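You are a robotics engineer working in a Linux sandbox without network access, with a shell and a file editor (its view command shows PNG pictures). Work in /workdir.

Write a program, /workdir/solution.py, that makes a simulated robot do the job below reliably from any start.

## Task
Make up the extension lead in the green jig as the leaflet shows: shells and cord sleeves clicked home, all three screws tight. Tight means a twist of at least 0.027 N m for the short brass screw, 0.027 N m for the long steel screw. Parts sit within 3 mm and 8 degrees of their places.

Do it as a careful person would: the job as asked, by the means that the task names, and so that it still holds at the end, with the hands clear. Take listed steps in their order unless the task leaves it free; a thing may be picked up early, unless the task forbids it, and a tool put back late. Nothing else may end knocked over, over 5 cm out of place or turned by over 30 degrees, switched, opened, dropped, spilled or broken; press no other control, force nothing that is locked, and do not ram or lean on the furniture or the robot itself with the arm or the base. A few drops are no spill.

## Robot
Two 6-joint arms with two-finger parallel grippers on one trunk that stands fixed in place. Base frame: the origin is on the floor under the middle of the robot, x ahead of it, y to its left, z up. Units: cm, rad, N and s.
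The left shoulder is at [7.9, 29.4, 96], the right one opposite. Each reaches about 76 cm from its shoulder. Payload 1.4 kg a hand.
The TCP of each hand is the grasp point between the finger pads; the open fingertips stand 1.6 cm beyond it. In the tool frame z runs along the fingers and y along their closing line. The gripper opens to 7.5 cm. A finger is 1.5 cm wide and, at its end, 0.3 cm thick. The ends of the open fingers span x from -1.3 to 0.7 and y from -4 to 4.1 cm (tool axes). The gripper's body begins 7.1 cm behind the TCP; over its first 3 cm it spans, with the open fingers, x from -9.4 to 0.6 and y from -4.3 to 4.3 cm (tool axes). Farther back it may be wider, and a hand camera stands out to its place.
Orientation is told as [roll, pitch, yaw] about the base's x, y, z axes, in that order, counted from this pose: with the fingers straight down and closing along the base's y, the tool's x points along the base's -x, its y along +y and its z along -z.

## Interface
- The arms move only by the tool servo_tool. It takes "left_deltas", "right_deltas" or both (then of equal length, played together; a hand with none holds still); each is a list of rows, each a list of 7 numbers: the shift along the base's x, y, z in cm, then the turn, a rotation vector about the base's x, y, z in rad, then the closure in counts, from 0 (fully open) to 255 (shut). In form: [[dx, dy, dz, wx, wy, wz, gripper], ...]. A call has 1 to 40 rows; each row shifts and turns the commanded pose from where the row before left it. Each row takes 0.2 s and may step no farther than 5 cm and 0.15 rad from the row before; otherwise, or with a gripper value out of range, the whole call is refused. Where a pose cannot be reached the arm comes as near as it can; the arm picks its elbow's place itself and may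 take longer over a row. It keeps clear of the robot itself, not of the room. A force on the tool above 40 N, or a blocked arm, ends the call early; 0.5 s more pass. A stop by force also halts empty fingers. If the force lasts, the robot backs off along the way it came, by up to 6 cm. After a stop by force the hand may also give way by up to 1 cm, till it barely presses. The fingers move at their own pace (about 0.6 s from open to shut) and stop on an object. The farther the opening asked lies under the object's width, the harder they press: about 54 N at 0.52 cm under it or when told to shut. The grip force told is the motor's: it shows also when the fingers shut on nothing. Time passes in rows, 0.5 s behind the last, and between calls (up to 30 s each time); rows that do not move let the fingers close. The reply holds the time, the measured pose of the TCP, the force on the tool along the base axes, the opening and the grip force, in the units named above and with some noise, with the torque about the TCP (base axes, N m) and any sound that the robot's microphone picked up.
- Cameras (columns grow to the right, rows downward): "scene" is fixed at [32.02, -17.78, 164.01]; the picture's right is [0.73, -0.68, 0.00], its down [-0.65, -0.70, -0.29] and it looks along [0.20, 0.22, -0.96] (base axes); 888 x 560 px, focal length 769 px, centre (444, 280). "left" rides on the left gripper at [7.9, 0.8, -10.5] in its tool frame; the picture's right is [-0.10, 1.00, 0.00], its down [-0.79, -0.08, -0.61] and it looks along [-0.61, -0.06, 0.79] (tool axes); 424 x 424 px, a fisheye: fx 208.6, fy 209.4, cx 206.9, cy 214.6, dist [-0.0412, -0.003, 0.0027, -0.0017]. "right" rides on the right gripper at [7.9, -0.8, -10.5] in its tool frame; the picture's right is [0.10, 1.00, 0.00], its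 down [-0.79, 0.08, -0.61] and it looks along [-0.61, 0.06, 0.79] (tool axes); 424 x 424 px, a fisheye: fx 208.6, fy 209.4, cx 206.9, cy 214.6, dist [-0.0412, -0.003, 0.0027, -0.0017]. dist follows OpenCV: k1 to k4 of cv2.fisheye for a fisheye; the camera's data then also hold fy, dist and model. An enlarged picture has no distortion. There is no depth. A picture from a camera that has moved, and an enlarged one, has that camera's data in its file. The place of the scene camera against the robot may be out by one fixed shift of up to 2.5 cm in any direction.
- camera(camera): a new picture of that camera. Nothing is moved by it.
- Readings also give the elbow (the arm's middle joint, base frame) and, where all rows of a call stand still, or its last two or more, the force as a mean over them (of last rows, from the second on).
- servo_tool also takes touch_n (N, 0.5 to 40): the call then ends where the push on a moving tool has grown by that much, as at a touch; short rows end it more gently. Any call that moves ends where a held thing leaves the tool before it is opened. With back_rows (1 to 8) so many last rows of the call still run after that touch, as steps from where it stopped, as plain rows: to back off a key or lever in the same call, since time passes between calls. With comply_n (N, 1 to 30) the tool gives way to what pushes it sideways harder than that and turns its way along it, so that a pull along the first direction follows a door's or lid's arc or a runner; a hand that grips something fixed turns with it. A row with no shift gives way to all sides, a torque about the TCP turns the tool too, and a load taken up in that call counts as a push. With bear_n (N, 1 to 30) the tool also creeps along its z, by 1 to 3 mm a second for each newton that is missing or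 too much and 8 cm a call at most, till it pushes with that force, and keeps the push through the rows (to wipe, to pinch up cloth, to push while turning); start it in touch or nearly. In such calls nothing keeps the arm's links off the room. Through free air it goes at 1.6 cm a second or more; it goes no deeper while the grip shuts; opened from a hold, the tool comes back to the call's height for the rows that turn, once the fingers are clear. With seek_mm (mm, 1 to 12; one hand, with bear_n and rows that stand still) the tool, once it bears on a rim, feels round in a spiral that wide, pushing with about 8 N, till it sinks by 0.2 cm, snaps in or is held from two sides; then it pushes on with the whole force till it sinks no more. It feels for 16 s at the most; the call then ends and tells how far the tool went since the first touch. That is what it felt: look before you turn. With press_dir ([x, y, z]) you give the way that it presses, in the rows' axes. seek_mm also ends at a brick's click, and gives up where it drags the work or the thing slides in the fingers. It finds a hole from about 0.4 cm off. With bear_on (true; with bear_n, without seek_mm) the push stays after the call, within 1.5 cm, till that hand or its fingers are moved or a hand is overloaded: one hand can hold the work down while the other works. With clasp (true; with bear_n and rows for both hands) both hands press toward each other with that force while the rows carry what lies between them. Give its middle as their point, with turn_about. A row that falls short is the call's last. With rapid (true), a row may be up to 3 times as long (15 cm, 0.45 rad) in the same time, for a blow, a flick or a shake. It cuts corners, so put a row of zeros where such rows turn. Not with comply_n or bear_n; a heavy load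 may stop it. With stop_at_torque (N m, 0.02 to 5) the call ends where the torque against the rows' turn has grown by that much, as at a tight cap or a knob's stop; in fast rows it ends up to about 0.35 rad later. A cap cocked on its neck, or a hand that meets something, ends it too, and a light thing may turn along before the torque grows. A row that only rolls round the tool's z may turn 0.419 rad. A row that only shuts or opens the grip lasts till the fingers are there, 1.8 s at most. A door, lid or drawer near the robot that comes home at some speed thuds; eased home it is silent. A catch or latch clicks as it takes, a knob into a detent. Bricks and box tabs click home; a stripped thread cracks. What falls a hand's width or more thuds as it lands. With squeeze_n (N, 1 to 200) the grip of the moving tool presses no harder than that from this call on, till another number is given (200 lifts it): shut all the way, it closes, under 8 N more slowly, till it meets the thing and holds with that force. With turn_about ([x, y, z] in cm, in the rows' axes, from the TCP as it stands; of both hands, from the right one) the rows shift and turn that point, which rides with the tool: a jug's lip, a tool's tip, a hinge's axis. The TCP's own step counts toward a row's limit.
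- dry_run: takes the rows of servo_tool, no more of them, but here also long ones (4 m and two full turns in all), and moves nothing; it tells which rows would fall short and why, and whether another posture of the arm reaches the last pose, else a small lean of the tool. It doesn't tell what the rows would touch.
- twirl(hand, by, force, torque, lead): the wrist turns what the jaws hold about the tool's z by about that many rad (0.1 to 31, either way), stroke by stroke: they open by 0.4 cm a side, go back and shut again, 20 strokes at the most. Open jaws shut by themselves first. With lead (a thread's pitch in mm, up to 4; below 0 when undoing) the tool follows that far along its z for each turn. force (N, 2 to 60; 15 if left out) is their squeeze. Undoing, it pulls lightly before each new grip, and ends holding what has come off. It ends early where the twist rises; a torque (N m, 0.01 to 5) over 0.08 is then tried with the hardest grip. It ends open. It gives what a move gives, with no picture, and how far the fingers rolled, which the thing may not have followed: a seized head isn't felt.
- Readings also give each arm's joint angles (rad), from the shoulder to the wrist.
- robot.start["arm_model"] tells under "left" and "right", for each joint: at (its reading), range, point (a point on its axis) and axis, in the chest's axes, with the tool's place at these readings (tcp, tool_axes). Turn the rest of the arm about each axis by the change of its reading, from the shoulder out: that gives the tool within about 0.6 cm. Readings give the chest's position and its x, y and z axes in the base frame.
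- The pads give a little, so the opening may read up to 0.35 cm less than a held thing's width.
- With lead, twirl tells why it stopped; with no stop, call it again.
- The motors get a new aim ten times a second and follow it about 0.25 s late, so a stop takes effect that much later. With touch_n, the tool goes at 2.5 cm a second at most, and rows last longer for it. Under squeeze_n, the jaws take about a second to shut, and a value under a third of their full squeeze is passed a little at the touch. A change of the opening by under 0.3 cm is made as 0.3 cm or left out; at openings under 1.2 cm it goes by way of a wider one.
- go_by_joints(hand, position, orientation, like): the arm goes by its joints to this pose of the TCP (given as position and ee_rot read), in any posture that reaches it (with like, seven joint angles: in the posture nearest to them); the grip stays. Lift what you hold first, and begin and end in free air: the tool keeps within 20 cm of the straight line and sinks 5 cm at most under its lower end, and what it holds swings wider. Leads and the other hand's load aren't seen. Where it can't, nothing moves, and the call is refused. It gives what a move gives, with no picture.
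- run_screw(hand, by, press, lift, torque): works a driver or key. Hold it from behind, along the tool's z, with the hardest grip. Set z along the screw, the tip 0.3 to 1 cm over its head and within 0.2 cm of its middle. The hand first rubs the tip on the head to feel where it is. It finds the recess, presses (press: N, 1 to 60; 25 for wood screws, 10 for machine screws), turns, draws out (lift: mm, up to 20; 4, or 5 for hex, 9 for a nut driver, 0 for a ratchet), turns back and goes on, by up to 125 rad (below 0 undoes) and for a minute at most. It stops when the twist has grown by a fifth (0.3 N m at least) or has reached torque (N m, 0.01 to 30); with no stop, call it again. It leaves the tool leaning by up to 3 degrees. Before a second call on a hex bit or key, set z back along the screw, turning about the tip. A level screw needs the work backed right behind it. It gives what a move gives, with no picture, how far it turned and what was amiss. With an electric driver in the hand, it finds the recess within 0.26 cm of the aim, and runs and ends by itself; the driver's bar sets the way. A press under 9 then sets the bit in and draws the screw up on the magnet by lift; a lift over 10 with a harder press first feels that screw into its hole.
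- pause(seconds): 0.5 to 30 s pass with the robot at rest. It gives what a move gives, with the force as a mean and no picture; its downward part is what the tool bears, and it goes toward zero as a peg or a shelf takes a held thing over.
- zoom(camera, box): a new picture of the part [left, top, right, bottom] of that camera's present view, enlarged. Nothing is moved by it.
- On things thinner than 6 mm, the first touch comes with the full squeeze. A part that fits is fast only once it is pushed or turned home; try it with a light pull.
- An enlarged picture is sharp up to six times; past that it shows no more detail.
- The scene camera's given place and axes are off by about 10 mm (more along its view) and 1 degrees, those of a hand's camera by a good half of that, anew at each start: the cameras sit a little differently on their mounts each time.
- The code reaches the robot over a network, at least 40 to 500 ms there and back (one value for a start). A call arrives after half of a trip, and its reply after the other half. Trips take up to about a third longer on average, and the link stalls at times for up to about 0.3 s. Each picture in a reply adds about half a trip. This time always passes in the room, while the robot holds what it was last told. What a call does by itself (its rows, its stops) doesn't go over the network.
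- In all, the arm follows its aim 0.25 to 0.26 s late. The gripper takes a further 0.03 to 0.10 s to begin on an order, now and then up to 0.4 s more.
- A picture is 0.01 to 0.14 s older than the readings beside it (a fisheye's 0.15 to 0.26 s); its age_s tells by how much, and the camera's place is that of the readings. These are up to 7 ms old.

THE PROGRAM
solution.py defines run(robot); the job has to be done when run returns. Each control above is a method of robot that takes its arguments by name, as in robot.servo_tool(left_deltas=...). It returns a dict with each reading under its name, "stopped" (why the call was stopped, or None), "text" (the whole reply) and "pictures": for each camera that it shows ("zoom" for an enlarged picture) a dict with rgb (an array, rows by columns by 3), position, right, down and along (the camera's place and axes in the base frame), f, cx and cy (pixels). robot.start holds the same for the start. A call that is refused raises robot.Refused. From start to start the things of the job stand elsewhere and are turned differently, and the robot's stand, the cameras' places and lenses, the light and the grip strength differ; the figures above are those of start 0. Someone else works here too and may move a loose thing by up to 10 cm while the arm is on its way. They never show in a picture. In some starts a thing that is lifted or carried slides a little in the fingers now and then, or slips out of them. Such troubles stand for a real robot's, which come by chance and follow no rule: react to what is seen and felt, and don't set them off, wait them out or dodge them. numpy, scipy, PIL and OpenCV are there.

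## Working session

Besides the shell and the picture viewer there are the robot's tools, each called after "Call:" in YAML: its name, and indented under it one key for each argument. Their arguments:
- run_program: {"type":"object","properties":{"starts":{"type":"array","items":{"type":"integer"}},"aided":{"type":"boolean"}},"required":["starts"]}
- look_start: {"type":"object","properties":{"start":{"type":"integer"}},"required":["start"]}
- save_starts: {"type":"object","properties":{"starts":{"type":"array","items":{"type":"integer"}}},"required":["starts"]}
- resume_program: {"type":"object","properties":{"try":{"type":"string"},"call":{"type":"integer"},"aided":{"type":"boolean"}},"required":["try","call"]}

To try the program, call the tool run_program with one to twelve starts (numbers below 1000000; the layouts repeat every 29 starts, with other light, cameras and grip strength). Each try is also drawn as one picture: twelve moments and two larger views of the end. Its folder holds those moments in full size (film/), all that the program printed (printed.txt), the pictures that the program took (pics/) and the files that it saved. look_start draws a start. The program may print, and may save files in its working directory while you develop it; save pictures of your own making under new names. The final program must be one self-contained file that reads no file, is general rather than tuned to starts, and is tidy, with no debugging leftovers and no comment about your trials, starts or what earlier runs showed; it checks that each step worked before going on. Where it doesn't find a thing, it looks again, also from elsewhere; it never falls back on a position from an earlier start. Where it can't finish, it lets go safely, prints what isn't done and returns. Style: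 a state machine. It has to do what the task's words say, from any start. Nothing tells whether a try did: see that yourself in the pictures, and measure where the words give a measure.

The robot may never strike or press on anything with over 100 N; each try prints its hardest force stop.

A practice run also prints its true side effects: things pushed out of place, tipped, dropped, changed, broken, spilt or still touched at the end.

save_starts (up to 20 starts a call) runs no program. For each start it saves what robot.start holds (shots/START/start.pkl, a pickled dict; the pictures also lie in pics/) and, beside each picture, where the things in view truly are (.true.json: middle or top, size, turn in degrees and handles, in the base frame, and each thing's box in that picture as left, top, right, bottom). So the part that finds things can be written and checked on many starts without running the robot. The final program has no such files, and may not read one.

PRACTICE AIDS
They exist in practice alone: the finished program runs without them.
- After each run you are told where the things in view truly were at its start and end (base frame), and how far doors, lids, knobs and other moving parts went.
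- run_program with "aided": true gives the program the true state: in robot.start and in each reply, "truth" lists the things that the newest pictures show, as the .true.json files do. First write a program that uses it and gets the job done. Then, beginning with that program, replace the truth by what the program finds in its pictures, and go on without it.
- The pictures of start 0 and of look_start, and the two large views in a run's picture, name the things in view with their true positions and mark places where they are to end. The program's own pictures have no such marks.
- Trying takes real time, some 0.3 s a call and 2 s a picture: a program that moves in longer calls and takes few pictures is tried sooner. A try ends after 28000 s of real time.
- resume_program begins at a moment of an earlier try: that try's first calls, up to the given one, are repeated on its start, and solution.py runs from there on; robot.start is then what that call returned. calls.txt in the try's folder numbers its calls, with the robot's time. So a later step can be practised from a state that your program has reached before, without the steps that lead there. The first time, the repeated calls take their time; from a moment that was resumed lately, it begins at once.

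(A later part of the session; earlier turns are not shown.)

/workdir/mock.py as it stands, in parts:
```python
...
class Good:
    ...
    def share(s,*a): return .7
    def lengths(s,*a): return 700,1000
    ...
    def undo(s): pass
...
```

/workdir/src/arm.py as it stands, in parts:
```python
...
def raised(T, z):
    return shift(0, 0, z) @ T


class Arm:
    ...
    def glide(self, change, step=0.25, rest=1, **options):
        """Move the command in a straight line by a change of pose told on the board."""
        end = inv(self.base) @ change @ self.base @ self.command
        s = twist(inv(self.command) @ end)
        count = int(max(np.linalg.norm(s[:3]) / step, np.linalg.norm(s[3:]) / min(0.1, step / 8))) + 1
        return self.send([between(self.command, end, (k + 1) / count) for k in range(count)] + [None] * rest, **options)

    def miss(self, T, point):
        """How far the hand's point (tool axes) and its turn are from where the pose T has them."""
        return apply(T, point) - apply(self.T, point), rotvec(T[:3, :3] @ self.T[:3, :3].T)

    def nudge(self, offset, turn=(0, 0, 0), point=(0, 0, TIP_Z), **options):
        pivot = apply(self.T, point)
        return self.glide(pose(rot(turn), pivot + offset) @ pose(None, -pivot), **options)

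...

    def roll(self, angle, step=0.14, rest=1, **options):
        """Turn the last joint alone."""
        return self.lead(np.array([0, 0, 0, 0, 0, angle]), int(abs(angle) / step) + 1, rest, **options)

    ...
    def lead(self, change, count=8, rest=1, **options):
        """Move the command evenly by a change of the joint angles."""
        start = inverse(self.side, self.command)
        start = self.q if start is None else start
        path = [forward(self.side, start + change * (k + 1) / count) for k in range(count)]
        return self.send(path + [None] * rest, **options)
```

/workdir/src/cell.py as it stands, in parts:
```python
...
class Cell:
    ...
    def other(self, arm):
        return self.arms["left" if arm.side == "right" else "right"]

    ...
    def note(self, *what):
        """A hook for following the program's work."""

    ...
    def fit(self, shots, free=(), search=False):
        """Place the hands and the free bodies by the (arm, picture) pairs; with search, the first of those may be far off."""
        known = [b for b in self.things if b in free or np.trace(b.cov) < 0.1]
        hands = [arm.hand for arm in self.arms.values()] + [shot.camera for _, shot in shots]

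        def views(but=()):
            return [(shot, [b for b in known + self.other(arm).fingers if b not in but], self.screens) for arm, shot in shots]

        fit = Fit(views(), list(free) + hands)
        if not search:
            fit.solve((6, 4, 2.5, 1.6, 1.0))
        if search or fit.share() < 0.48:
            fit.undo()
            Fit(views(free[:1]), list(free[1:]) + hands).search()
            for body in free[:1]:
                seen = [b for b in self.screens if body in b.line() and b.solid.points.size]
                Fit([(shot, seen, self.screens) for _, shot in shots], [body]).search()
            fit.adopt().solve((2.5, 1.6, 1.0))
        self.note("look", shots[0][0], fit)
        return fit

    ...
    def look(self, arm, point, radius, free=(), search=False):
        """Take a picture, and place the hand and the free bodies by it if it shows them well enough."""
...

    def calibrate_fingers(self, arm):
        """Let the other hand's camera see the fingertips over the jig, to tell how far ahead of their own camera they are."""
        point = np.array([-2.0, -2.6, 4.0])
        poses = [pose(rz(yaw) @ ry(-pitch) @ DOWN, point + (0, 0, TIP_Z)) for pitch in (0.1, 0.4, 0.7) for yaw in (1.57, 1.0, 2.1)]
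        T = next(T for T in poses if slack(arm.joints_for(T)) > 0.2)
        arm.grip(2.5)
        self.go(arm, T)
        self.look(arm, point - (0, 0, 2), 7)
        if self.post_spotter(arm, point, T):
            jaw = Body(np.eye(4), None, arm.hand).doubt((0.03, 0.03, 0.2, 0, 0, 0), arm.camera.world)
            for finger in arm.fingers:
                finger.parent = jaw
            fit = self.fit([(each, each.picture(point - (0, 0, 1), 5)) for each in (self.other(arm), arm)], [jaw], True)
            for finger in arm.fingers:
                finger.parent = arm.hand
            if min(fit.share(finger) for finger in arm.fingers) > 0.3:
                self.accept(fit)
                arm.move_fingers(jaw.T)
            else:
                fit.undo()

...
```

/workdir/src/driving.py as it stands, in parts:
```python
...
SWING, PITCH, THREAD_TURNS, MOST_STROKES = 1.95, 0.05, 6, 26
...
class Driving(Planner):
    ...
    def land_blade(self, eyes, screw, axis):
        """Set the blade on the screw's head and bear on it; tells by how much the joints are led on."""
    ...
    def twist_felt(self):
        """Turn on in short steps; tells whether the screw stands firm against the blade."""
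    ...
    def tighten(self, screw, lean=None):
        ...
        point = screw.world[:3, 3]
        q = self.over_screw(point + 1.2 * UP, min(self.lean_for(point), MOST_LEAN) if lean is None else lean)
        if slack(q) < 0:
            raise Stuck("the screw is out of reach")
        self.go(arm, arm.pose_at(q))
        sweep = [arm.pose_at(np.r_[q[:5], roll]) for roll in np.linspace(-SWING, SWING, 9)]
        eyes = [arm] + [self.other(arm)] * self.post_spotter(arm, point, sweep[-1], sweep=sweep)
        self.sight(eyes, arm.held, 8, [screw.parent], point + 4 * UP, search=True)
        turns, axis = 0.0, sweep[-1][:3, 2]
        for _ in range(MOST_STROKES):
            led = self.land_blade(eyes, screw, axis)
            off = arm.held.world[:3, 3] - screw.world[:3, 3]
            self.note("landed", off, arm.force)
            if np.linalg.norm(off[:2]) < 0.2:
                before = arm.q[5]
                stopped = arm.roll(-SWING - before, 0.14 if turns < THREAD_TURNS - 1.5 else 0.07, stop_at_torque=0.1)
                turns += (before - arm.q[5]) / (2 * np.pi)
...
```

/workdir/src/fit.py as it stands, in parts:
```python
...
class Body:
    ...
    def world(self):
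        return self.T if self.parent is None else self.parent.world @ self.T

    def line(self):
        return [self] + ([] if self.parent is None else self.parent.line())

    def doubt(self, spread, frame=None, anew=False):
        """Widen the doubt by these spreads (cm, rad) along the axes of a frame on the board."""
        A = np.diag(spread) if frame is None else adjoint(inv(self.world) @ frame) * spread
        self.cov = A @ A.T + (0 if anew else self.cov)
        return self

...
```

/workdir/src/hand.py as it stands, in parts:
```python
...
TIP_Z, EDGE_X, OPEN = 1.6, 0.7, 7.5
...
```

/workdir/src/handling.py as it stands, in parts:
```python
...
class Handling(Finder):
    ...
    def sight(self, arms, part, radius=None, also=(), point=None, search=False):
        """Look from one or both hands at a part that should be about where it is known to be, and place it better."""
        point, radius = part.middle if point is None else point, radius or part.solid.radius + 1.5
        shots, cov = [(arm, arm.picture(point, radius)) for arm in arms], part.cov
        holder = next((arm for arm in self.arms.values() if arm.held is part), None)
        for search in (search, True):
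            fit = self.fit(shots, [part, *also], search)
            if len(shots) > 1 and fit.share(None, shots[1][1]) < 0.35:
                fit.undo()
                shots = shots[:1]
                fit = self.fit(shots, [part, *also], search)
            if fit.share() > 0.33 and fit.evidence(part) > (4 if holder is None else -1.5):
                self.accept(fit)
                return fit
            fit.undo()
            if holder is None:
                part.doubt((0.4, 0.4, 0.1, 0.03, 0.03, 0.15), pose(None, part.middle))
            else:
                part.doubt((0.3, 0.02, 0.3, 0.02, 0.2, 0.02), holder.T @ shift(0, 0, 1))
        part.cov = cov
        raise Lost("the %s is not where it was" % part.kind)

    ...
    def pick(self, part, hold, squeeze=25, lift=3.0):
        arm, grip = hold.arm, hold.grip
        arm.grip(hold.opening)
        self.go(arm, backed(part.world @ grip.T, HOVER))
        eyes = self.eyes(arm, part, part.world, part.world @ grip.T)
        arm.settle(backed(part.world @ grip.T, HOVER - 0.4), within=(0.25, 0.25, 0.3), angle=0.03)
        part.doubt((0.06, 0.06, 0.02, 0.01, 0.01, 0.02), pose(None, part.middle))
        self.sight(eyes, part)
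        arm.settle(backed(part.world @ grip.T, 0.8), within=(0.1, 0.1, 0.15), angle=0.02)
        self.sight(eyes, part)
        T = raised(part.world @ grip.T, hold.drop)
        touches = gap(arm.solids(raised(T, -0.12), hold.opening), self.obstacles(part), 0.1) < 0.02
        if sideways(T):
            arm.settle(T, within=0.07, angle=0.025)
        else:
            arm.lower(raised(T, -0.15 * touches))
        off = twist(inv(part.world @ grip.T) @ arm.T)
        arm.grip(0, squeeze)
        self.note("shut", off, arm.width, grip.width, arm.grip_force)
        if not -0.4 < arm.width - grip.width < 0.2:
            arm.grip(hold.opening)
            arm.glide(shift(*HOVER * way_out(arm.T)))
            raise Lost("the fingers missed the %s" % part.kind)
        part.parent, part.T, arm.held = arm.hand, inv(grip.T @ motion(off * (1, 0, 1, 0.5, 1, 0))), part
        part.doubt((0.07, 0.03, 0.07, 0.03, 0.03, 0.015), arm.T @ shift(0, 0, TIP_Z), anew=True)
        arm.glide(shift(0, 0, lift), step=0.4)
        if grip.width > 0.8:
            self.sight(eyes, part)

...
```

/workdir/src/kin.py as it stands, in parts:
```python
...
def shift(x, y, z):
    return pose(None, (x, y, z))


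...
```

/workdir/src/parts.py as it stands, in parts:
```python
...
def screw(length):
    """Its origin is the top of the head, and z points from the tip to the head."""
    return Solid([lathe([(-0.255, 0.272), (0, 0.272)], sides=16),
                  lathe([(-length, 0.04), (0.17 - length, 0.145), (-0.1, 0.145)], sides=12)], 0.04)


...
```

View /workdir/pics/a.png

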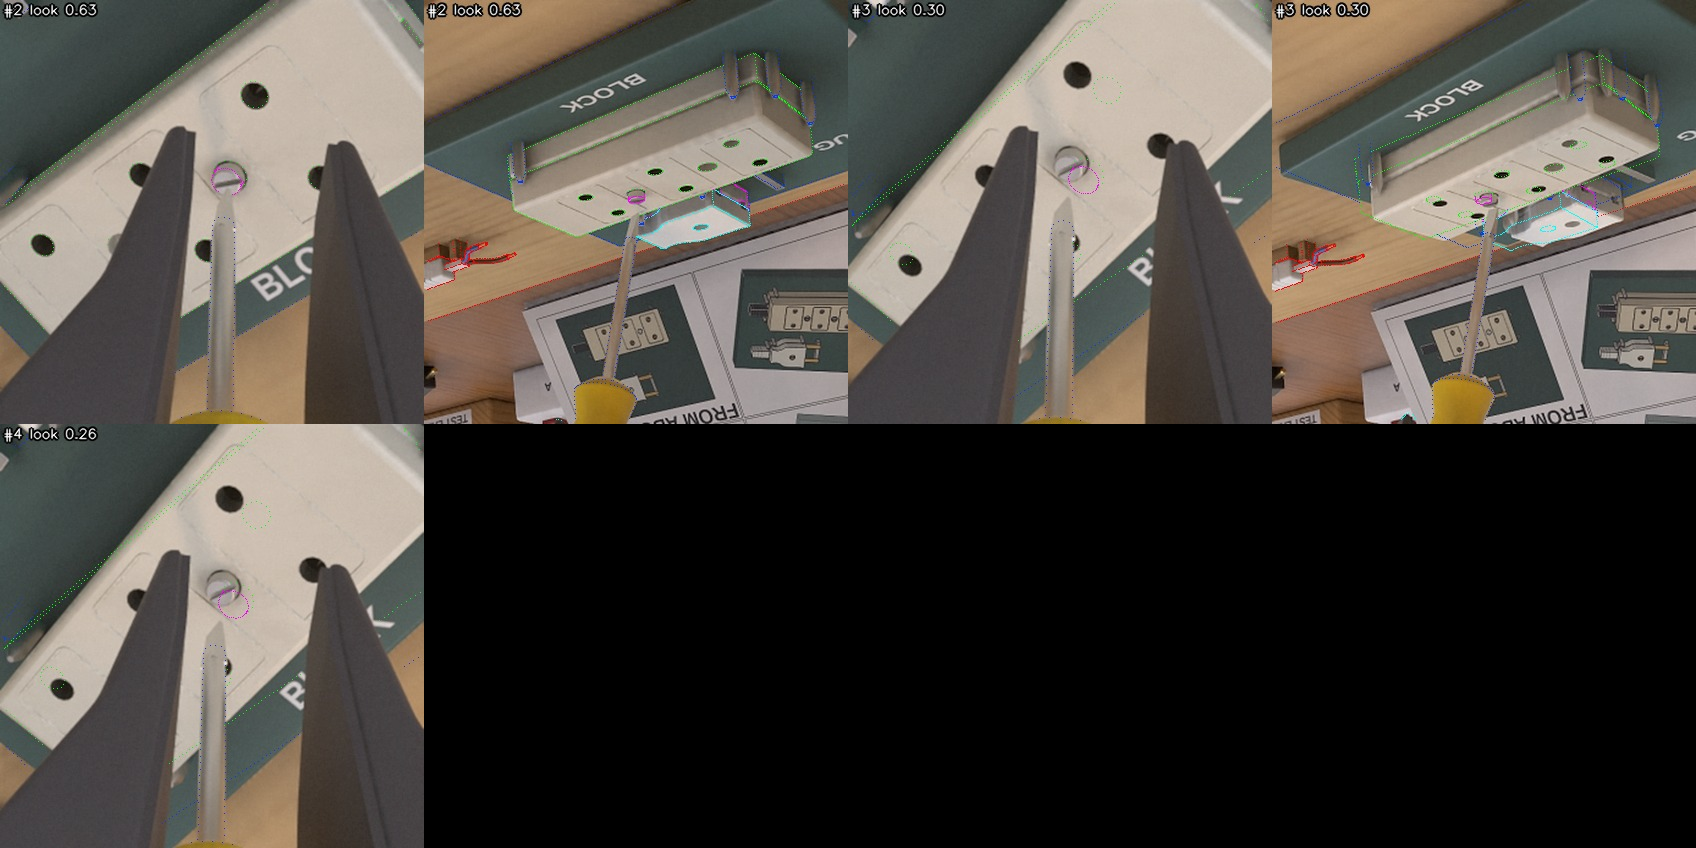

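```bash
cd /workdir; sed -n '/^class Body/,$p' src/fit.py; cat src/detect.py t4.py
```

```text
class Body:
    """A rigid thing: its pose on a parent (or the board), and the doubt about it in its own axes."""

    def __init__(self, T, solid=None, parent=None):
        self.T, self.solid, self.parent = T, solid, parent
        self.cov = np.zeros((6, 6))

    @property
    def world(self):
        return self.T if self.parent is None else self.parent.world @ self.T

    def line(self):
        return [self] + ([] if self.parent is None else self.parent.line())

    def doubt(self, spread, frame=None, anew=False):
        """Widen the doubt by these spreads (cm, rad) along the axes of a frame on the board."""
        A = np.diag(spread) if frame is None else adjoint(inv(self.world) @ frame) * spread
        self.cov = A @ A.T + (0 if anew else self.cov)
        return self

    @property
    def middle(self):
        return apply(self.world, self.solid.middle)

    def attach(self, parent):
        self.T = self.world if parent is None else inv(parent.world) @ self.world
        self.parent = parent


class Shot:
    """An undistorted picture, taken by a camera body (x right, y down, z ahead)."""

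    def __init__(self, picture, camera):
        self.rgb, self.camera = picture["rgb"], camera
        self.f, self.c = picture["f"], np.array([picture["cx"], picture["cy"]]) - 0.5
        self.size = np.array(self.rgb.shape[1::-1])
        self.image = cv2.GaussianBlur(self.rgb.astype(np.float32), (0, 0), 0.7)

    def project(self, points):
        p = apply(inv(self.camera.world), points)
        return self.f * p[..., :2] / np.maximum(p[..., 2:], 1e-3) + self.c

    def rays(self, pixels):
        d = (np.asarray(pixels, float) - self.c) / self.f
        return np.concatenate([d, np.ones(d.shape[:-1] + (1,))], -1) @ self.camera.world[:3, :3].T

    def on_level(self, pixels, z):
        d, eye = self.rays(pixels), self.camera.world[:3, 3]
        return eye + d * (z - eye[2]) / d[..., 2:]

    def inside(self, pixels, margin=0):
        return ((pixels >= margin) & (pixels <= self.size - 1 - margin)).all(-1)

    def sample(self, pixels, image=None):
        m = np.asarray(pixels, np.float32)
        image = self.image if image is None else image
        return cv2.remap(image, m[..., 0], m[..., 1], cv2.INTER_LINEAR, borderMode=cv2.BORDER_REPLICATE)

    def shows(self, points, screens, owner=None):
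        """Which of the points (of the owner) lie in the picture with none of the screens before them."""
        index = np.flatnonzero(self.inside(self.project(points), 3))
        for screen in screens:
            if len(index):
                back, grow = inv(screen.world), screen.solid.halo if owner is None or owner.solid.halo < 0 else -0.012
                index = index[~screen.solid.hides(apply(back, self.camera.world[:3, 3]), apply(back, points[index]), grow)]
        return np.isin(np.arange(len(points)), index)


def camera_pose(picture):
    u, _, v = np.linalg.svd(np.array([picture[k] for k in ("right", "down", "along")], float).T)
    return pose(u @ v, picture["position"])


# ---------------------------------------------------------------- fitting bodies to pictures

EDGE_CONTRAST, CHANCE = 5.0, 0.25


class Edges:
    """The edge points of a body that should show in a picture."""

    def __init__(self, shot, body, screens, limit=600):
        self.shot, self.body = shot, body
        solid, T = body.solid, body.world
        index = solid.facing(apply(inv(T), shot.camera.world[:3, 3]))
        index = index[shot.inside(shot.project(apply(T, solid.points[index])), 3)]
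        if len(index) > 2 * limit:
            index = index[np.linspace(0, len(index) - 1, 2 * limit).astype(int)]
        others = [s for s in screens if s is not body and s.solid is not None]
        index = index[shot.shows(apply(T, solid.points[index]), [body] + others, body)]
        self.points = solid.points[index]
        world = apply(T, self.points)
        self.pixels = shot.project(world)
        t = shot.project(world + 0.01 * solid.tangents[index] @ T[:3, :3].T) - self.pixels
        length = np.linalg.norm(t, axis=1) + 1e-12
        self.normals = np.c_[-t[:, 1], t[:, 0]] / length[:, None]
        self.weights = solid.weights[index] * solid.step * length / 0.01

    def probe(self, reach):
        """Along each normal: the offsets of the picture's edges that cross it, and their strength."""
        s = np.arange(-reach - 2, reach + 3, dtype=float)
        line = self.pixels[:, None] + s[None, :, None] * self.normals[:, None]
        side = np.c_[self.normals[:, 1], -self.normals[:, 0]][:, None]
        a, b, c = (self.shot.sample(line + k * side) for k in (-1.5, 0, 1.5))
        mean = (a + b + c) / 3
        g = np.linalg.norm(mean[:, 2:] - mean[:, :-2], axis=2) / 2
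        along = np.linalg.norm(c - a, axis=2)[:, 2:-2] / 3
        left, mid, right = g[:, :-2], g[:, 1:-1], g[:, 2:]
        peak = (mid > left) & (mid >= right) & self.shot.inside(line[:, 2:-2], 1)
        self.offsets = s[2:-2] + np.where(peak, 0.5 * (left - right) / np.minimum(left - 2 * mid + right, -1e-6), 0)
        self.strength = peak * mid ** 2 / (mid ** 2 + EDGE_CONTRAST ** 2 + 4 * along ** 2)

    def misses(self, width):
        """How far each point lies from those edges now, and how hard each of them pulls."""
        moved = self.shot.project(apply(self.body.world, self.points)) - self.pixels
        miss = self.offsets - (moved * self.normals).sum(1)[:, None]
        return miss, self.strength * np.exp(-0.5 * (miss / width) ** 2)

    def rates(self, frame):
        """Pixels that each point moves along its normal for a small motion of it with the frame."""
        camera, world = self.shot.camera.world, apply(self.body.world, self.points)
        p, n = apply(inv(camera), world), self.normals
        g = np.c_[n, -(n * p[:, :2]).sum(1) / p[:, 2]] * (self.shot.f / p[:, 2:]) @ camera[:3, :3].T
        return np.c_[g @ frame[:3, :3], np.cross(world - frame[:3, 3], g) @ frame[:3, :3]]


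class Fit:
    """Moves the free bodies, each within its doubt, till the seen bodies' edges lie on the pictures'.

    A view is a picture, the bodies to be seen in it, and those that may stand before them.
    """

    def __init__(self, views, free):
        self.views, self.free = views, free
        self.start = [b.T for b in free]
        self.roots = []
        for body in free:
            values, vectors = np.linalg.eigh(body.cov)
            self.roots.append(vectors * np.sqrt(np.maximum(values, 0)))
        self.u = np.zeros(6 * len(free))
        self.tally = []

    def set(self, u):
        self.u = u
        for k, body in enumerate(self.free):
            body.T = self.start[k] @ motion(self.roots[k] @ u[6 * k:6 * k + 6])

    def adopt(self):
        """Go on from where the free bodies have been put meanwhile."""
        moves = [twist(inv(start) @ body.T) for start, body in zip(self.start, self.free)]
        self.set(np.concatenate([np.linalg.lstsq(root, move, rcond=1e-5)[0] for root, move in zip(self.roots, moves)]))
        return self

    def edges(self, limit=600):
        every = (Edges(shot, body, screens, limit) for shot, seen, screens in self.views for body in seen)
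        return [e for e in every if e.weights.sum() > 12]

    def jacobian(self, e):
        J = np.zeros((len(e.points), len(self.u)))
        for k, body in enumerate(self.free):
            sign = (body in e.body.line()) - (body in e.shot.camera.line())
            if sign:
                J[:, 6 * k:6 * k + 6] = sign * e.rates(body.world) @ self.roots[k]
        return J

    def solve(self, widths=(5, 3, 1.8, 1.0), limit=600):
        self.H = np.eye(len(self.u))
        for width in widths:
            edges = self.edges(limit)
            for e in edges:
                e.probe(int(2.5 * width + 2))
            rates = [self.jacobian(e) for e in edges]
            for _ in range(5):
                self.H, b = np.eye(len(self.u)), -self.u
                for e, J in zip(edges, rates):
                    miss, pull = e.misses(width)
                    w = e.weights / (pull.sum(1) + 0.25) / (8 + e.weights.sum() / 80) / max(0.5 * width, 0.6) ** 2
                    self.H += J.T @ (J * (w * pull.sum(1))[:, None])
                    b = b + J.T @ (w * (pull * miss).sum(1))
                self.set(self.u + 1.3 * np.linalg.solve(self.H, b))
        self.tally = [(e.body, e.shot, e.weights @ e.misses(widths[-1])[1].max(1), e.weights.sum()) for e in edges]
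        return self

    def lengths(self, body=None, shot=None):
        """How much of the edges (pixels; of one body, in one picture, or all) was found, and how much should show."""
        rows = [row[2:] for row in self.tally if body in (None, row[0]) and shot in (None, row[1])]
        return np.sum(rows + [(0, 1e-9)], axis=0)

    def share(self, body=None, shot=None):
        return np.divide(*self.lengths(body, shot))

    def evidence(self, body=None):
        """How much likelier (as a logarithm) the pictures are with the bodies there than without."""
        return sum(2.5 * (found - CHANCE * length) / (8 + length / 80) for seen, _, found, length in self.tally if body in (None, seen))

    def keep(self):
        """Narrow the doubts by what the pictures told."""
        C = np.linalg.inv(self.H)
        for k, body in enumerate(self.free):
            body.cov = self.roots[k] @ C[6 * k:6 * k + 6, 6 * k:6 * k + 6] @ self.roots[k].T
        return self

    def undo(self):
        self.set(np.zeros(len(self.u)))

    def first_view(self):
        """The first picture's edge points: pixels, normals, weights, and their rates for the free bodies."""
        edges = [e for e in self.edges(250) if e.shot is self.views[0][0]]
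        if not edges:
            return None
        pixels, normals, weights = (np.concatenate([getattr(e, k) for e in edges]) for k in ("pixels", "normals", "weights"))
        return pixels, normals, weights / weights.sum(), np.vstack([self.jacobian(e) for e in edges])

    def slides(self, maps, cell, steps):
        """Starts for the fit, with their scores, that slide the edges over the first picture onto like edges."""
        view = self.first_view()
        if view is None:
            return []
        pixels, normals, weights, J = view
        offsets = np.stack(np.meshgrid(steps, steps), -1)
        score = np.zeros(offsets.shape[:2], np.float32)
        bins = np.round(np.arctan2(normals[:, 1], normals[:, 0]) / np.pi * len(maps)).astype(int) % len(maps)
        for k, plane in enumerate(maps):
            if (bins == k).any():
                where = (pixels[bins == k][:, None] + offsets.reshape(1, -1, 2)).astype(np.float32)
                values = cv2.remap(plane, where[..., 0], where[..., 1], cv2.INTER_LINEAR, borderValue=float(plane.mean()))
                score += (weights[bins == k] @ values).reshape(score.shape)
        peaks = np.argwhere(score >= cv2.dilate(score, np.ones((5, 5), np.uint8)))
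        H = np.eye(len(self.u)) + J.T @ (J * weights[:, None]) * 20 / cell ** 2
        return [(score[p], self.u + np.linalg.solve(H, J.T @ (weights * (normals @ offsets[p])) * 20 / cell ** 2))
                for p in sorted(map(tuple, peaks), key=lambda p: -score[p])[:3]]

    def search(self, count=6):
        """Fit from the likeliest starts within the doubts, and go on from the best of them."""
        view, first = self.first_view(), self.u
        if view is None:
            return self.solve()
        _, normals, weights, J = view
        J, normals = J * np.sqrt(weights)[:, None], normals * np.sqrt(weights)[:, None]
        spread = np.linalg.norm(J, 2) * 1.4
        _, sizes, warps = np.linalg.svd(J - normals @ np.linalg.lstsq(normals, J, rcond=None)[0], full_matrices=False)
        cell = max(1.5, spread / 10, sizes[0] / 4)
        span = int(2.8 * spread / cell) + 3
        maps, steps = oriented_edges(self.views[0][0], cell), cell * np.arange(-span, span + 1)
        levels = [np.linspace(-1.8, 1.8, 2 * n + 1) if n else [0] for n in np.minimum(sizes[:3] / cell * 0.8 + 0.3, (3, 2, 1)).astype(int)]
        starts = []
        for level in product(*levels):
            if np.linalg.norm(level) < 2.3:
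                self.set(first + np.array(level) @ warps[:3])
                starts += self.slides(maps, cell, steps)
        widths, tried = [w for w in (12, 8, 5) if w < 2.2 * cell] + [3, 2], []
        for u in [first] + [u for _, u in sorted(starts, key=lambda s: 0.001 * s[1] @ s[1] - s[0])[:count]]:
            self.set(u)
            self.solve(widths, 200)
            tried.append((self.evidence() - 0.4 * self.u @ self.u, self.u))
        self.set(max(tried, key=lambda t: t[0])[1])
        return self.solve((2.5, 1.6, 1.0))


def oriented_edges(shot, blur, count=8):
    """For each of some directions: how much edge with that normal lies near each pixel."""
    gx, gy = (cv2.Sobel(shot.image, cv2.CV_32F, *d, ksize=3) / 8 for d in ((1, 0), (0, 1)))
    xx, xy, yy = (cv2.GaussianBlur((a * b).sum(2), (0, 0), 1.0) for a, b in ((gx, gx), (gx, gy), (gy, gy)))
    total = xx + yy + EDGE_CONTRAST ** 2
    maps = []
    for angle in np.arange(count) * 2 * np.pi / count:
        match = np.maximum((xx - yy) * np.cos(angle) + 2 * xy * np.sin(angle), 0) / total
        plane = cv2.GaussianBlur((match ** 2).astype(np.float32), (0, 0), blur)
        maps.append(np.sqrt(plane))
    return maps
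from cell import *

# ---------------------------------------------------------------- finding loose parts in a picture


def silhouette(shot, pieces, grow=0):
    mask = np.zeros(shot.rgb.shape[:2], np.uint8)
    back = inv(shot.camera.world)
    for corners in pieces:
        if apply(back, corners)[:, 2].min() > 1:
            cv2.fillConvexPoly(mask, cv2.convexHull(np.round(shot.project(corners) * 4).astype(np.int32)), 1, shift=2)
    return cv2.dilate(mask, cv2.getStructuringElement(cv2.MORPH_ELLIPSE, (2 * grow + 1,) * 2))


def placed(*bodies):
    return [apply(body.world, piece) for body in bodies for piece in body.solid.pieces]


def bins(normals):
    return np.round(np.arctan2(normals[:, 1], normals[:, 0]) / np.pi * 8).astype(int) % 8


def strange_edges(shot, outlined, covered):
    """At half size, for each of eight directions: the edges of the picture that no known thing accounts for."""
    gx, gy = (cv2.Sobel(shot.image, cv2.CV_32F, *d, ksize=3) / 8 for d in ((1, 0), (0, 1)))
    xx, xy, yy = (cv2.GaussianBlur((a * b).sum(2), (0, 0), 1.0) for a, b in ((gx, gx), (gx, gy), (gy, gy)))
    total = xx + yy + 2 * EDGE_CONTRAST ** 2
    known = np.zeros((8, *total.shape), np.uint8)
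    for body in outlined:
        e = Edges(shot, body, outlined + covered, 3000)
        u, v = np.round(e.pixels).astype(int).T
        for k in (-1, 0, 1):
            known[(bins(e.normals) + k) % 8, v, u] = 1
    hidden, maps = silhouette(shot, placed(*covered), 4), []
    for k, angle in enumerate(np.arange(8) * np.pi / 4):
        match = np.maximum((xx - yy) * np.cos(angle) + 2 * xy * np.sin(angle), 0) / total
        match = np.where(cv2.dilate(known[k], np.ones((7, 7), np.uint8)) | hidden, 0.03, match ** 2).astype(np.float32)
        maps.append(np.sqrt(cv2.GaussianBlur(match, (0, 0), 2.0)[::2, ::2]))
    return np.array(maps)


def template(shot, solid, T, count=70):
    """Some of the solid's edge points in the picture, about its middle's: offsets, direction bins and weights."""
    eye = apply(inv(T), shot.camera.world[:3, 3])
    index = solid.facing(eye)
    index = index[np.linspace(0, len(index) - 1, min(len(index), 2 * count)).astype(int)]
    index = index[~solid.hides(eye, solid.points[index])]
    points = apply(T, solid.points[index])
    pixels = shot.project(points)
    t = shot.project(points + 0.01 * solid.tangents[index] @ T[:3, :3].T) - pixels
    weights = np.linalg.norm(t, axis=1) * solid.weights[index]
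    ray = eye - solid.points[index]
    weights *= np.where(((ray * solid.n1[index]).sum(1) > 0) == ((ray * solid.n2[index]).sum(1) > 0), 0.4, 1)
    return pixels - shot.project(apply(T, solid.middle)), bins(np.c_[-t[:, 1], t[:, 0]]), weights / weights.sum()


def matches(shot, maps, kind, tile, span, count):
    """The best few (score, pixel of the middle, rotation) for a kind of part within a span (cm) of the tile's middle."""
    solid, pad = SOLIDS[kind], 110
    corners = shot.project(tile + box(-span, span, -span, span, 0, 0)) / 2
    low, high = (np.clip(c, 0, maps.shape[1]).astype(int) for c in (corners.min(0), corners.max(0)))
    maps = np.pad(maps, ((0, 0), (pad, pad), (pad, pad)), constant_values=0.15)
    turn = np.pi if kind in ("rail", "cream upper shell") else 2 * np.pi
    steps = int(turn * solid.radius / 0.33)
    best, which, tried = np.zeros((high - low)[::-1], np.float32), np.zeros((high - low)[::-1], int), []
    if not best.size:
        return []
    for R, yaw in product(RESTS[kind], np.arange(steps) * turn / steps):
        offsets, directions, weights = template(shot, solid, pose(rz(yaw), tile) @ lying(kind, R))
        score = np.zeros_like(best)
        for (u, v), k, w in zip(np.clip(np.round(offsets / 2), -pad, pad).astype(int) + low + pad, directions, weights):
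            cv2.scaleAdd(maps[k, v:v + best.shape[0], u:u + best.shape[1]], w, score, score)
        which[score > best] = len(tried)
        np.maximum(best, score, out=best)
        tried.append(rz(yaw) @ R)
    peaks = np.argwhere(best >= cv2.dilate(best, np.ones((13, 13), np.uint8)))
    peaks = sorted(map(tuple, peaks), key=lambda p: -best[p])[:count]
    return [(float(best[p]), 2.0 * (low + p[::-1]), tried[which[p]]) for p in peaks]
from replay import *
from detect import *
def colour(shot):
    im=np.log(cv2.resize(cv2.GaussianBlur(shot.rgb.astype(np.float32),(0,0),1.0),None,fx=.5,fy=.5,interpolation=cv2.INTER_AREA)+25)
    return im@np.array([[.33,1.2,.9],[.33,0,-1.8],[.33,-1.2,.9]],np.float32)
def odd(c,r):
    r=int(r); p=cv2.copyMakeBorder(c,r,r,r,r,cv2.BORDER_REFLECT); n=len(c); best=np.full(c.shape[:2],9,np.float32)
    for a in np.arange(0,2*np.pi,2.2/r):
        u,v=int(round(r+r*np.cos(a))),int(round(r+r*np.sin(a))); d=c-p[v:v+n,u:u+n]
        np.minimum(best,cv2.transform(d*d,np.ones((1,3))),out=best)
    return np.sqrt(best)
if __name__=='__main__':
  ims=[]
  for run,ts in (('028_start2',[(-36,-2),(-28,6),(-28,-10),(-20,-10)]),('029_start0',[(-28,-2),(-12,-2),(-28,-10),(-36,-2)]),('029_start8',[(-20,-2),(-20,6)]),('029_start6',[(-36,-2),(-28,-2)])):
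    cell=offline(run,'scan')
    for tile,shot in cell.shots:
        if tuple(tile[:2]) in ts:
            t=time.time(); o=odd(colour(shot),14*1.7); print(time.time()-t)
            ims+=[cv2.resize(shot.rgb,(300,300),interpolation=cv2.INTER_AREA),cv2.resize(np.repeat(np.clip(o*1000,0,255).astype(np.uint8)[...,None],3,2),(300,300))]
  grid(ims,6,'/workdir/pics/a.png')
```

```bash
cd /workdir; python3 - <<'EOF'
s=open('src/arm.py').read()
s=s.replace('''    def roll(self,''','''    def rise(self, height, point=(0, 0, TIP_Z), step=0.4):
        """Go straight up till the readings show about that height gained."""
        T = raised(self.T, height)
        for _ in range(5):
            offset, _ = self.miss(T, point)
            if offset[2] < 0.15:
                break
            self.nudge(np.r_[0.6 * offset[:2], offset[2] + 0.3], point=point, step=step)

    def roll(self,''')
open('src/arm.py','w').write(s)
s=open('src/cell.py').read()
s=s.replace('''        hands = [arm.hand for arm in self.arms.values()] + [shot.camera for _, shot in shots]

        def views(but=()):
            return [(shot, [b for b in known + self.other(arm).fingers if b not in but], self.screens) for arm, shot in shots]
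''','''        hands = [arm.hand for arm in self.arms.values()] + [shot.camera for _, shot in shots] + [self.jig] * (self.jig not in free)

        def views(but=()):
            return [(shot, [b for b in known + self.other(arm).fingers if not set(but) & set(b.line())], self.screens) for arm, shot in shots]
''')
s=s.replace('''    def calibrate_fingers(self, arm):''','''    def jog_jig(self, spread=0.05):
        """Allow for the loose jig having slid."""
        self.jig.doubt((spread, spread, 0, 0, 0, 0.1 * spread))

    def find_jig(self, arm):
        cov = self.jig.cov
        self.jog_jig(0.9)
        if not self.look(arm, self.jig.middle, 12, [self.jig], True):
            self.jig.cov = cov

    def calibrate_fingers(self, arm):''')
open('src/cell.py','w').write(s)
s=open('src/handling.py').read()
s=s.replace('''        for search in (search, True):
            fit = self.fit(shots, [part, *also], search)
''','''        for attempt, search in enumerate((search, True)):
            fit = self.fit(shots, [part, *also], search)
            if attempt == 0 and fit.lengths(self.jig)[1] > 250 and fit.share(self.jig) < 0.28:
                fit.undo()
                self.find_jig(arms[-1])
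                fit = self.fit(shots, [part, *also], search)
''').replace("        arm.glide(shift(0, 0, lift), step=0.4)\n","        arm.rise(lift)\n")
open('src/handling.py','w').write(s)
s=open('src/driving.py').read()
a=s.index('        turns, axis = 0.0'); 
s=s[:a]+'''        turns, axis, firm = 0.0, sweep[-1][:3, 2], False
        for _ in range(MOST_STROKES):
            led = self.land_blade(eyes, screw, axis)
            off = arm.held.world[:3, 3] - screw.world[:3, 3]
            self.note("landed", off, arm.force)
            if np.linalg.norm(off[:2]) < 0.2:
                before = arm.q[5]
                stopped = arm.roll(-SWING - before, 0.14 if turns < THREAD_TURNS - 1.5 else 0.07, stop_at_torque=0.1)
                turns += (before - arm.q[5]) / (2 * np.pi)
                screw.T = raised(start, -PITCH * min(turns, THREAD_TURNS))
                self.note("stroke", turns, arm.q[5], arm.held.world[:3, 3] - screw.world[:3, 3], arm.force, arm.torque)
                if stopped:
                    arm.lead(led, 4, 1)
                    firm = self.twist_felt()
                    arm.roll(0.02)
            arm.lead(-led, 3, 0)
            arm.rise(0.8, arm.held.T[:3, 3])
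            self.jog_jig(0.03)
            if firm:
                return True
            arm.roll(SWING - arm.q[5], stop_at_torque=0.1)
        return False
'''
open('src/driving.py','w').write(s)
EOF
python3 mock.py 200
```

```text
 -0.19  7.77]
[775 380s] spotter 1.234
[797 413s] put (array([ 0.001,  0.007, -0.155]), array([-0.,  0.,  0.])) [0. 0. 0.]
[801 417s] seat screwdriver [0. 0. 0. 0. 0. 0.]
[801 417s] CHECKPOINT stowed
```

Call:
resume_program:
  try: "039_start0"
  call: 489
  aided: true

```text
start 0: the program ran to its end; ended at 1738 s after 545 calls; force stops 0; side effects: none; picture: runs/045_start0/film.png
truly, at the start (base frame, cm): brass prong middle [51.5, 6.3, 73.3], turned 98.0 degrees; brass contact rail middle [49.3, 27.2, 72.2], turned 156.0 degrees; brass prong middle [46.6, 7.3, 73.3], turned 139.0 degrees; brass contact rail middle [48.4, 12.8, 73.5], turned 2.0 degrees; white lower shell middle [60.8, 4.5, 74.0], turned -90.0 degrees; cream lower shell middle [61.0, 13.5, 74.0], turned -90.0 degrees; white upper shell middle [54.6, 4.5, 74.0], turned -90.0 degrees; cream upper shell middle [54.3, 13.5, 73.6], turned -90.0 degrees; white cord sleeve middle [57.0, -21.1, 74.0], turned -90.0 degrees; black cord sleeve middle [51.2, -21.6, 74.0], turned -90.0 degrees; long steel screw middle [55.1, 21.5, 73.2], turned 63.0 degrees; long steel screw middle [42.3, 21.3, 72.2], turned 157.0 degrees; yellow flat screwdriver middle [60.1, 21.8, 79.7], turned -90.0 degrees; green jig middle [53.8, -7.0, 74.4], turned -90.0 degrees; lead work board middle [53.8, -10.0, 74.6], turned -90.0 degrees; short grey cord middle [53.8, -34.6, 73.3]
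truly, at the end (base frame, cm): brass prong middle [51.5, 6.3, 73.3], turned 98.0 degrees; brass contact rail middle [49.3, 27.2, 72.2], turned 156.0 degrees; brass prong middle [46.7, 7.3, 73.3], turned 139.0 degrees; brass contact rail middle [48.4, 12.8, 73.5], turned 3.0 degrees; white lower shell middle [57.1, -9.2, 74.8], turned -90.0 degrees; cream lower shell middle [51.3, -7.0, 74.9], turned -90.0 degrees; white upper shell middle [57.1, -9.2, 75.5], turned -90.0 degrees; cream upper shell middle [51.3, -7.0, 75.9], turned -90.0 degrees; white cord sleeve middle [57.0, -21.1, 74.0], turned -90.0 degrees; black cord sleeve middle [51.2, -21.6, 74.0], turned -90.0 degrees; short brass screw middle [53.1, 20.7, 73.2], turned -68.0 degrees; long steel screw middle [42.3, 21.3, 72.2], turned 157.0 degrees; yellow flat screwdriver middle [60.2, 21.8, 79.7], turned -83.0 degrees; orange tester screwdriver middle [68.0, 25.1, 72.6], turned -12.0 degrees; white plug middle [72.2, 22.9, 74.0], turned 161.0 degrees; white plug middle [72.8, 19.1, 73.3], turned -151.0 degrees
```

```bash
cd /workdir; r=$(ls -d runs/* | tail -1); echo $r; cut -c1-150 $r/log.txt | grep -v "keep\|look\|CHECK\|STOPP" | cut -d' ' -f1,3- | cut -c1-62 | head -100
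```

```text
runs/045_start0
[490 spotter 1.104
[511 landed [ 0.007 -0.022 -0.143] [ 0.444 -1.689  7.061]
[511 true [(75.9, 68.0)] [-90.0]
[512 stroke 0.621 -1.954 [ 0.316  0.158 -0.338] [ 0.865 -0.65 
[540 landed [ 0.159 -0.259 -0.288] [ 0.079 -0.093  3.599]
[540 true [(75.9, 63.0)] [-90.0]
[567 landed [ 0.002  0.01  -0.124] [ 1.726 -2.992  6.737]
[567 true [(75.9, 63.0)] [-90.0]
[568 stroke 1.241 -1.943 [ 0.223 -0.015 -0.268] [ 1.307 -3.922
[609 landed [-0.052 -0.053 -0.105] [ 0.846 -0.511  7.995]
[609 true [(75.9, -106.0)] [-90.0]
[610 stroke 1.859 -1.945 [-0.016 -0.09  -0.222] [ 1.129 -1.537
[640 landed [-0.318  0.28  -0.346] [ 1.627 -3.447  5.026]
[640 true [(75.9, 74.0)] [-90.0]
[679 landed [-0.143 -0.063 -0.135] [ 1.119 -2.707  7.743]
[679 true [(75.8, 74.0)] [-90.0]
[680 stroke 2.477 -1.939 [-0.02   0.034 -0.17 ] [-0.271 -1.795
[713 landed [-0.028 -0.027 -0.125] [ 0.444 -0.218  8.6  ]
[713 true [(75.8, -106.0)] [-90.0]
[714 stroke 3.097 -1.947 [-0.104 -0.041 -0.211] [-0.057 -0.977
[743 landed [-0.244  0.151 -0.086] [-0.474 -1.317  9.068]
[743 true [(75.8, 73.0)] [-90.0]
[778 landed [ 0.019 -0.005 -0.11 ] [ 0.328 -2.178  7.051]
[778 true [(75.8, 73.0)] [-90.0]
[779 stroke 3.717 -1.942 [-0.061  0.027 -0.174] [ 0.442 -0.411
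[812 landed [-0.02  -0.021 -0.089] [0.249 0.192 8.409]
[812 true [(75.8, -106.0)] [-90.0]
[813 stroke 4.333 -1.931 [-0.039  0.003 -0.185] [-0.059 -0.977
[849 landed [-0.027 -0.044 -0.058] [-0.064 -1.376  7.269]
[849 true [(75.8, 74.0)] [-90.0]
[850 stroke 4.949 -1.934 [-0.051 -0.043 -0.131] [ 0.235 -0.336
[878 landed [-0.127 -0.125 -0.055] [-0.648  0.407  8.308]
[878 true [(75.7, -98.0)] [-90.0]
[880 stroke 5.564 -1.941 [-0.241  0.274 -0.075] [-0.142  0.039
[908 landed [-0.106 -0.011 -0.154] [ 2.184 -4.928  8.199]
[908 true [(75.7, -114.0)] [-90.0]
[909 stroke 5.89 -0.112 [-0.312 -0.267 -0.139] [-0.576  0.475 
[911 twist -0.023 0.013 -0.089
[912 twist -0.027 0.053 -0.22
[913 twist -0.03 0.003 -0.173
[914 twist -0.029 -0.006 -0.188
[915 twist -0.032 -0.016 -0.041
[916 twist -0.029 -0.007 -0.093
[917 twist -0.031 -0.007 -0.003
[918 twist -0.032 0.043 0.12
[957 landed [-0.065 -0.025 -0.074] [-1.039  0.254  6.601]
[957 true [(75.7, -143.0)] [-90.0]
[958 stroke 6.202 -0.018 [-0.12  -0.567 -0.206] [0.001 0.193 0
[960 twist -0.026 0.065 -0.201
[961 twist -0.029 0.064 -0.303
[962 twist -0.026 0.134 -0.551
[966 LEAN True [ 0.472  0.675  1.463  0.772 -0.    -0.09 ]
[985 taken [-0.011 -0.047  0.053  0.     0.     0.002] 1.98 1.
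[988 left tilt=[70.  0.] x=[0.3 0.1] open=4.00 cost=-0.70 gT=[
[990 spotter 1.239
[1030 put (array([ 0.002, -0.037, -0.077]), array([ 0.   , -0.
[1034 seat screwdriver [ 0.069  0.154  0.086  0.014 -0.006 -0.
```

```bash
cd /workdir; wc -l src/*.py; ls runs | tail -5
```

```text
   248 src/arm.py
   330 src/cell.py
    78 src/detect.py
   114 src/driving.py
   417 src/fit.py
    84 src/grips.py
    39 src/hand.py
   195 src/handling.py
   135 src/kin.py
   171 src/parts.py
   125 src/passing.py
   158 src/plan.py
    68 src/search.py
  2162 total
041_start0
042_start0
043_start0
044_start0
045_start0
```

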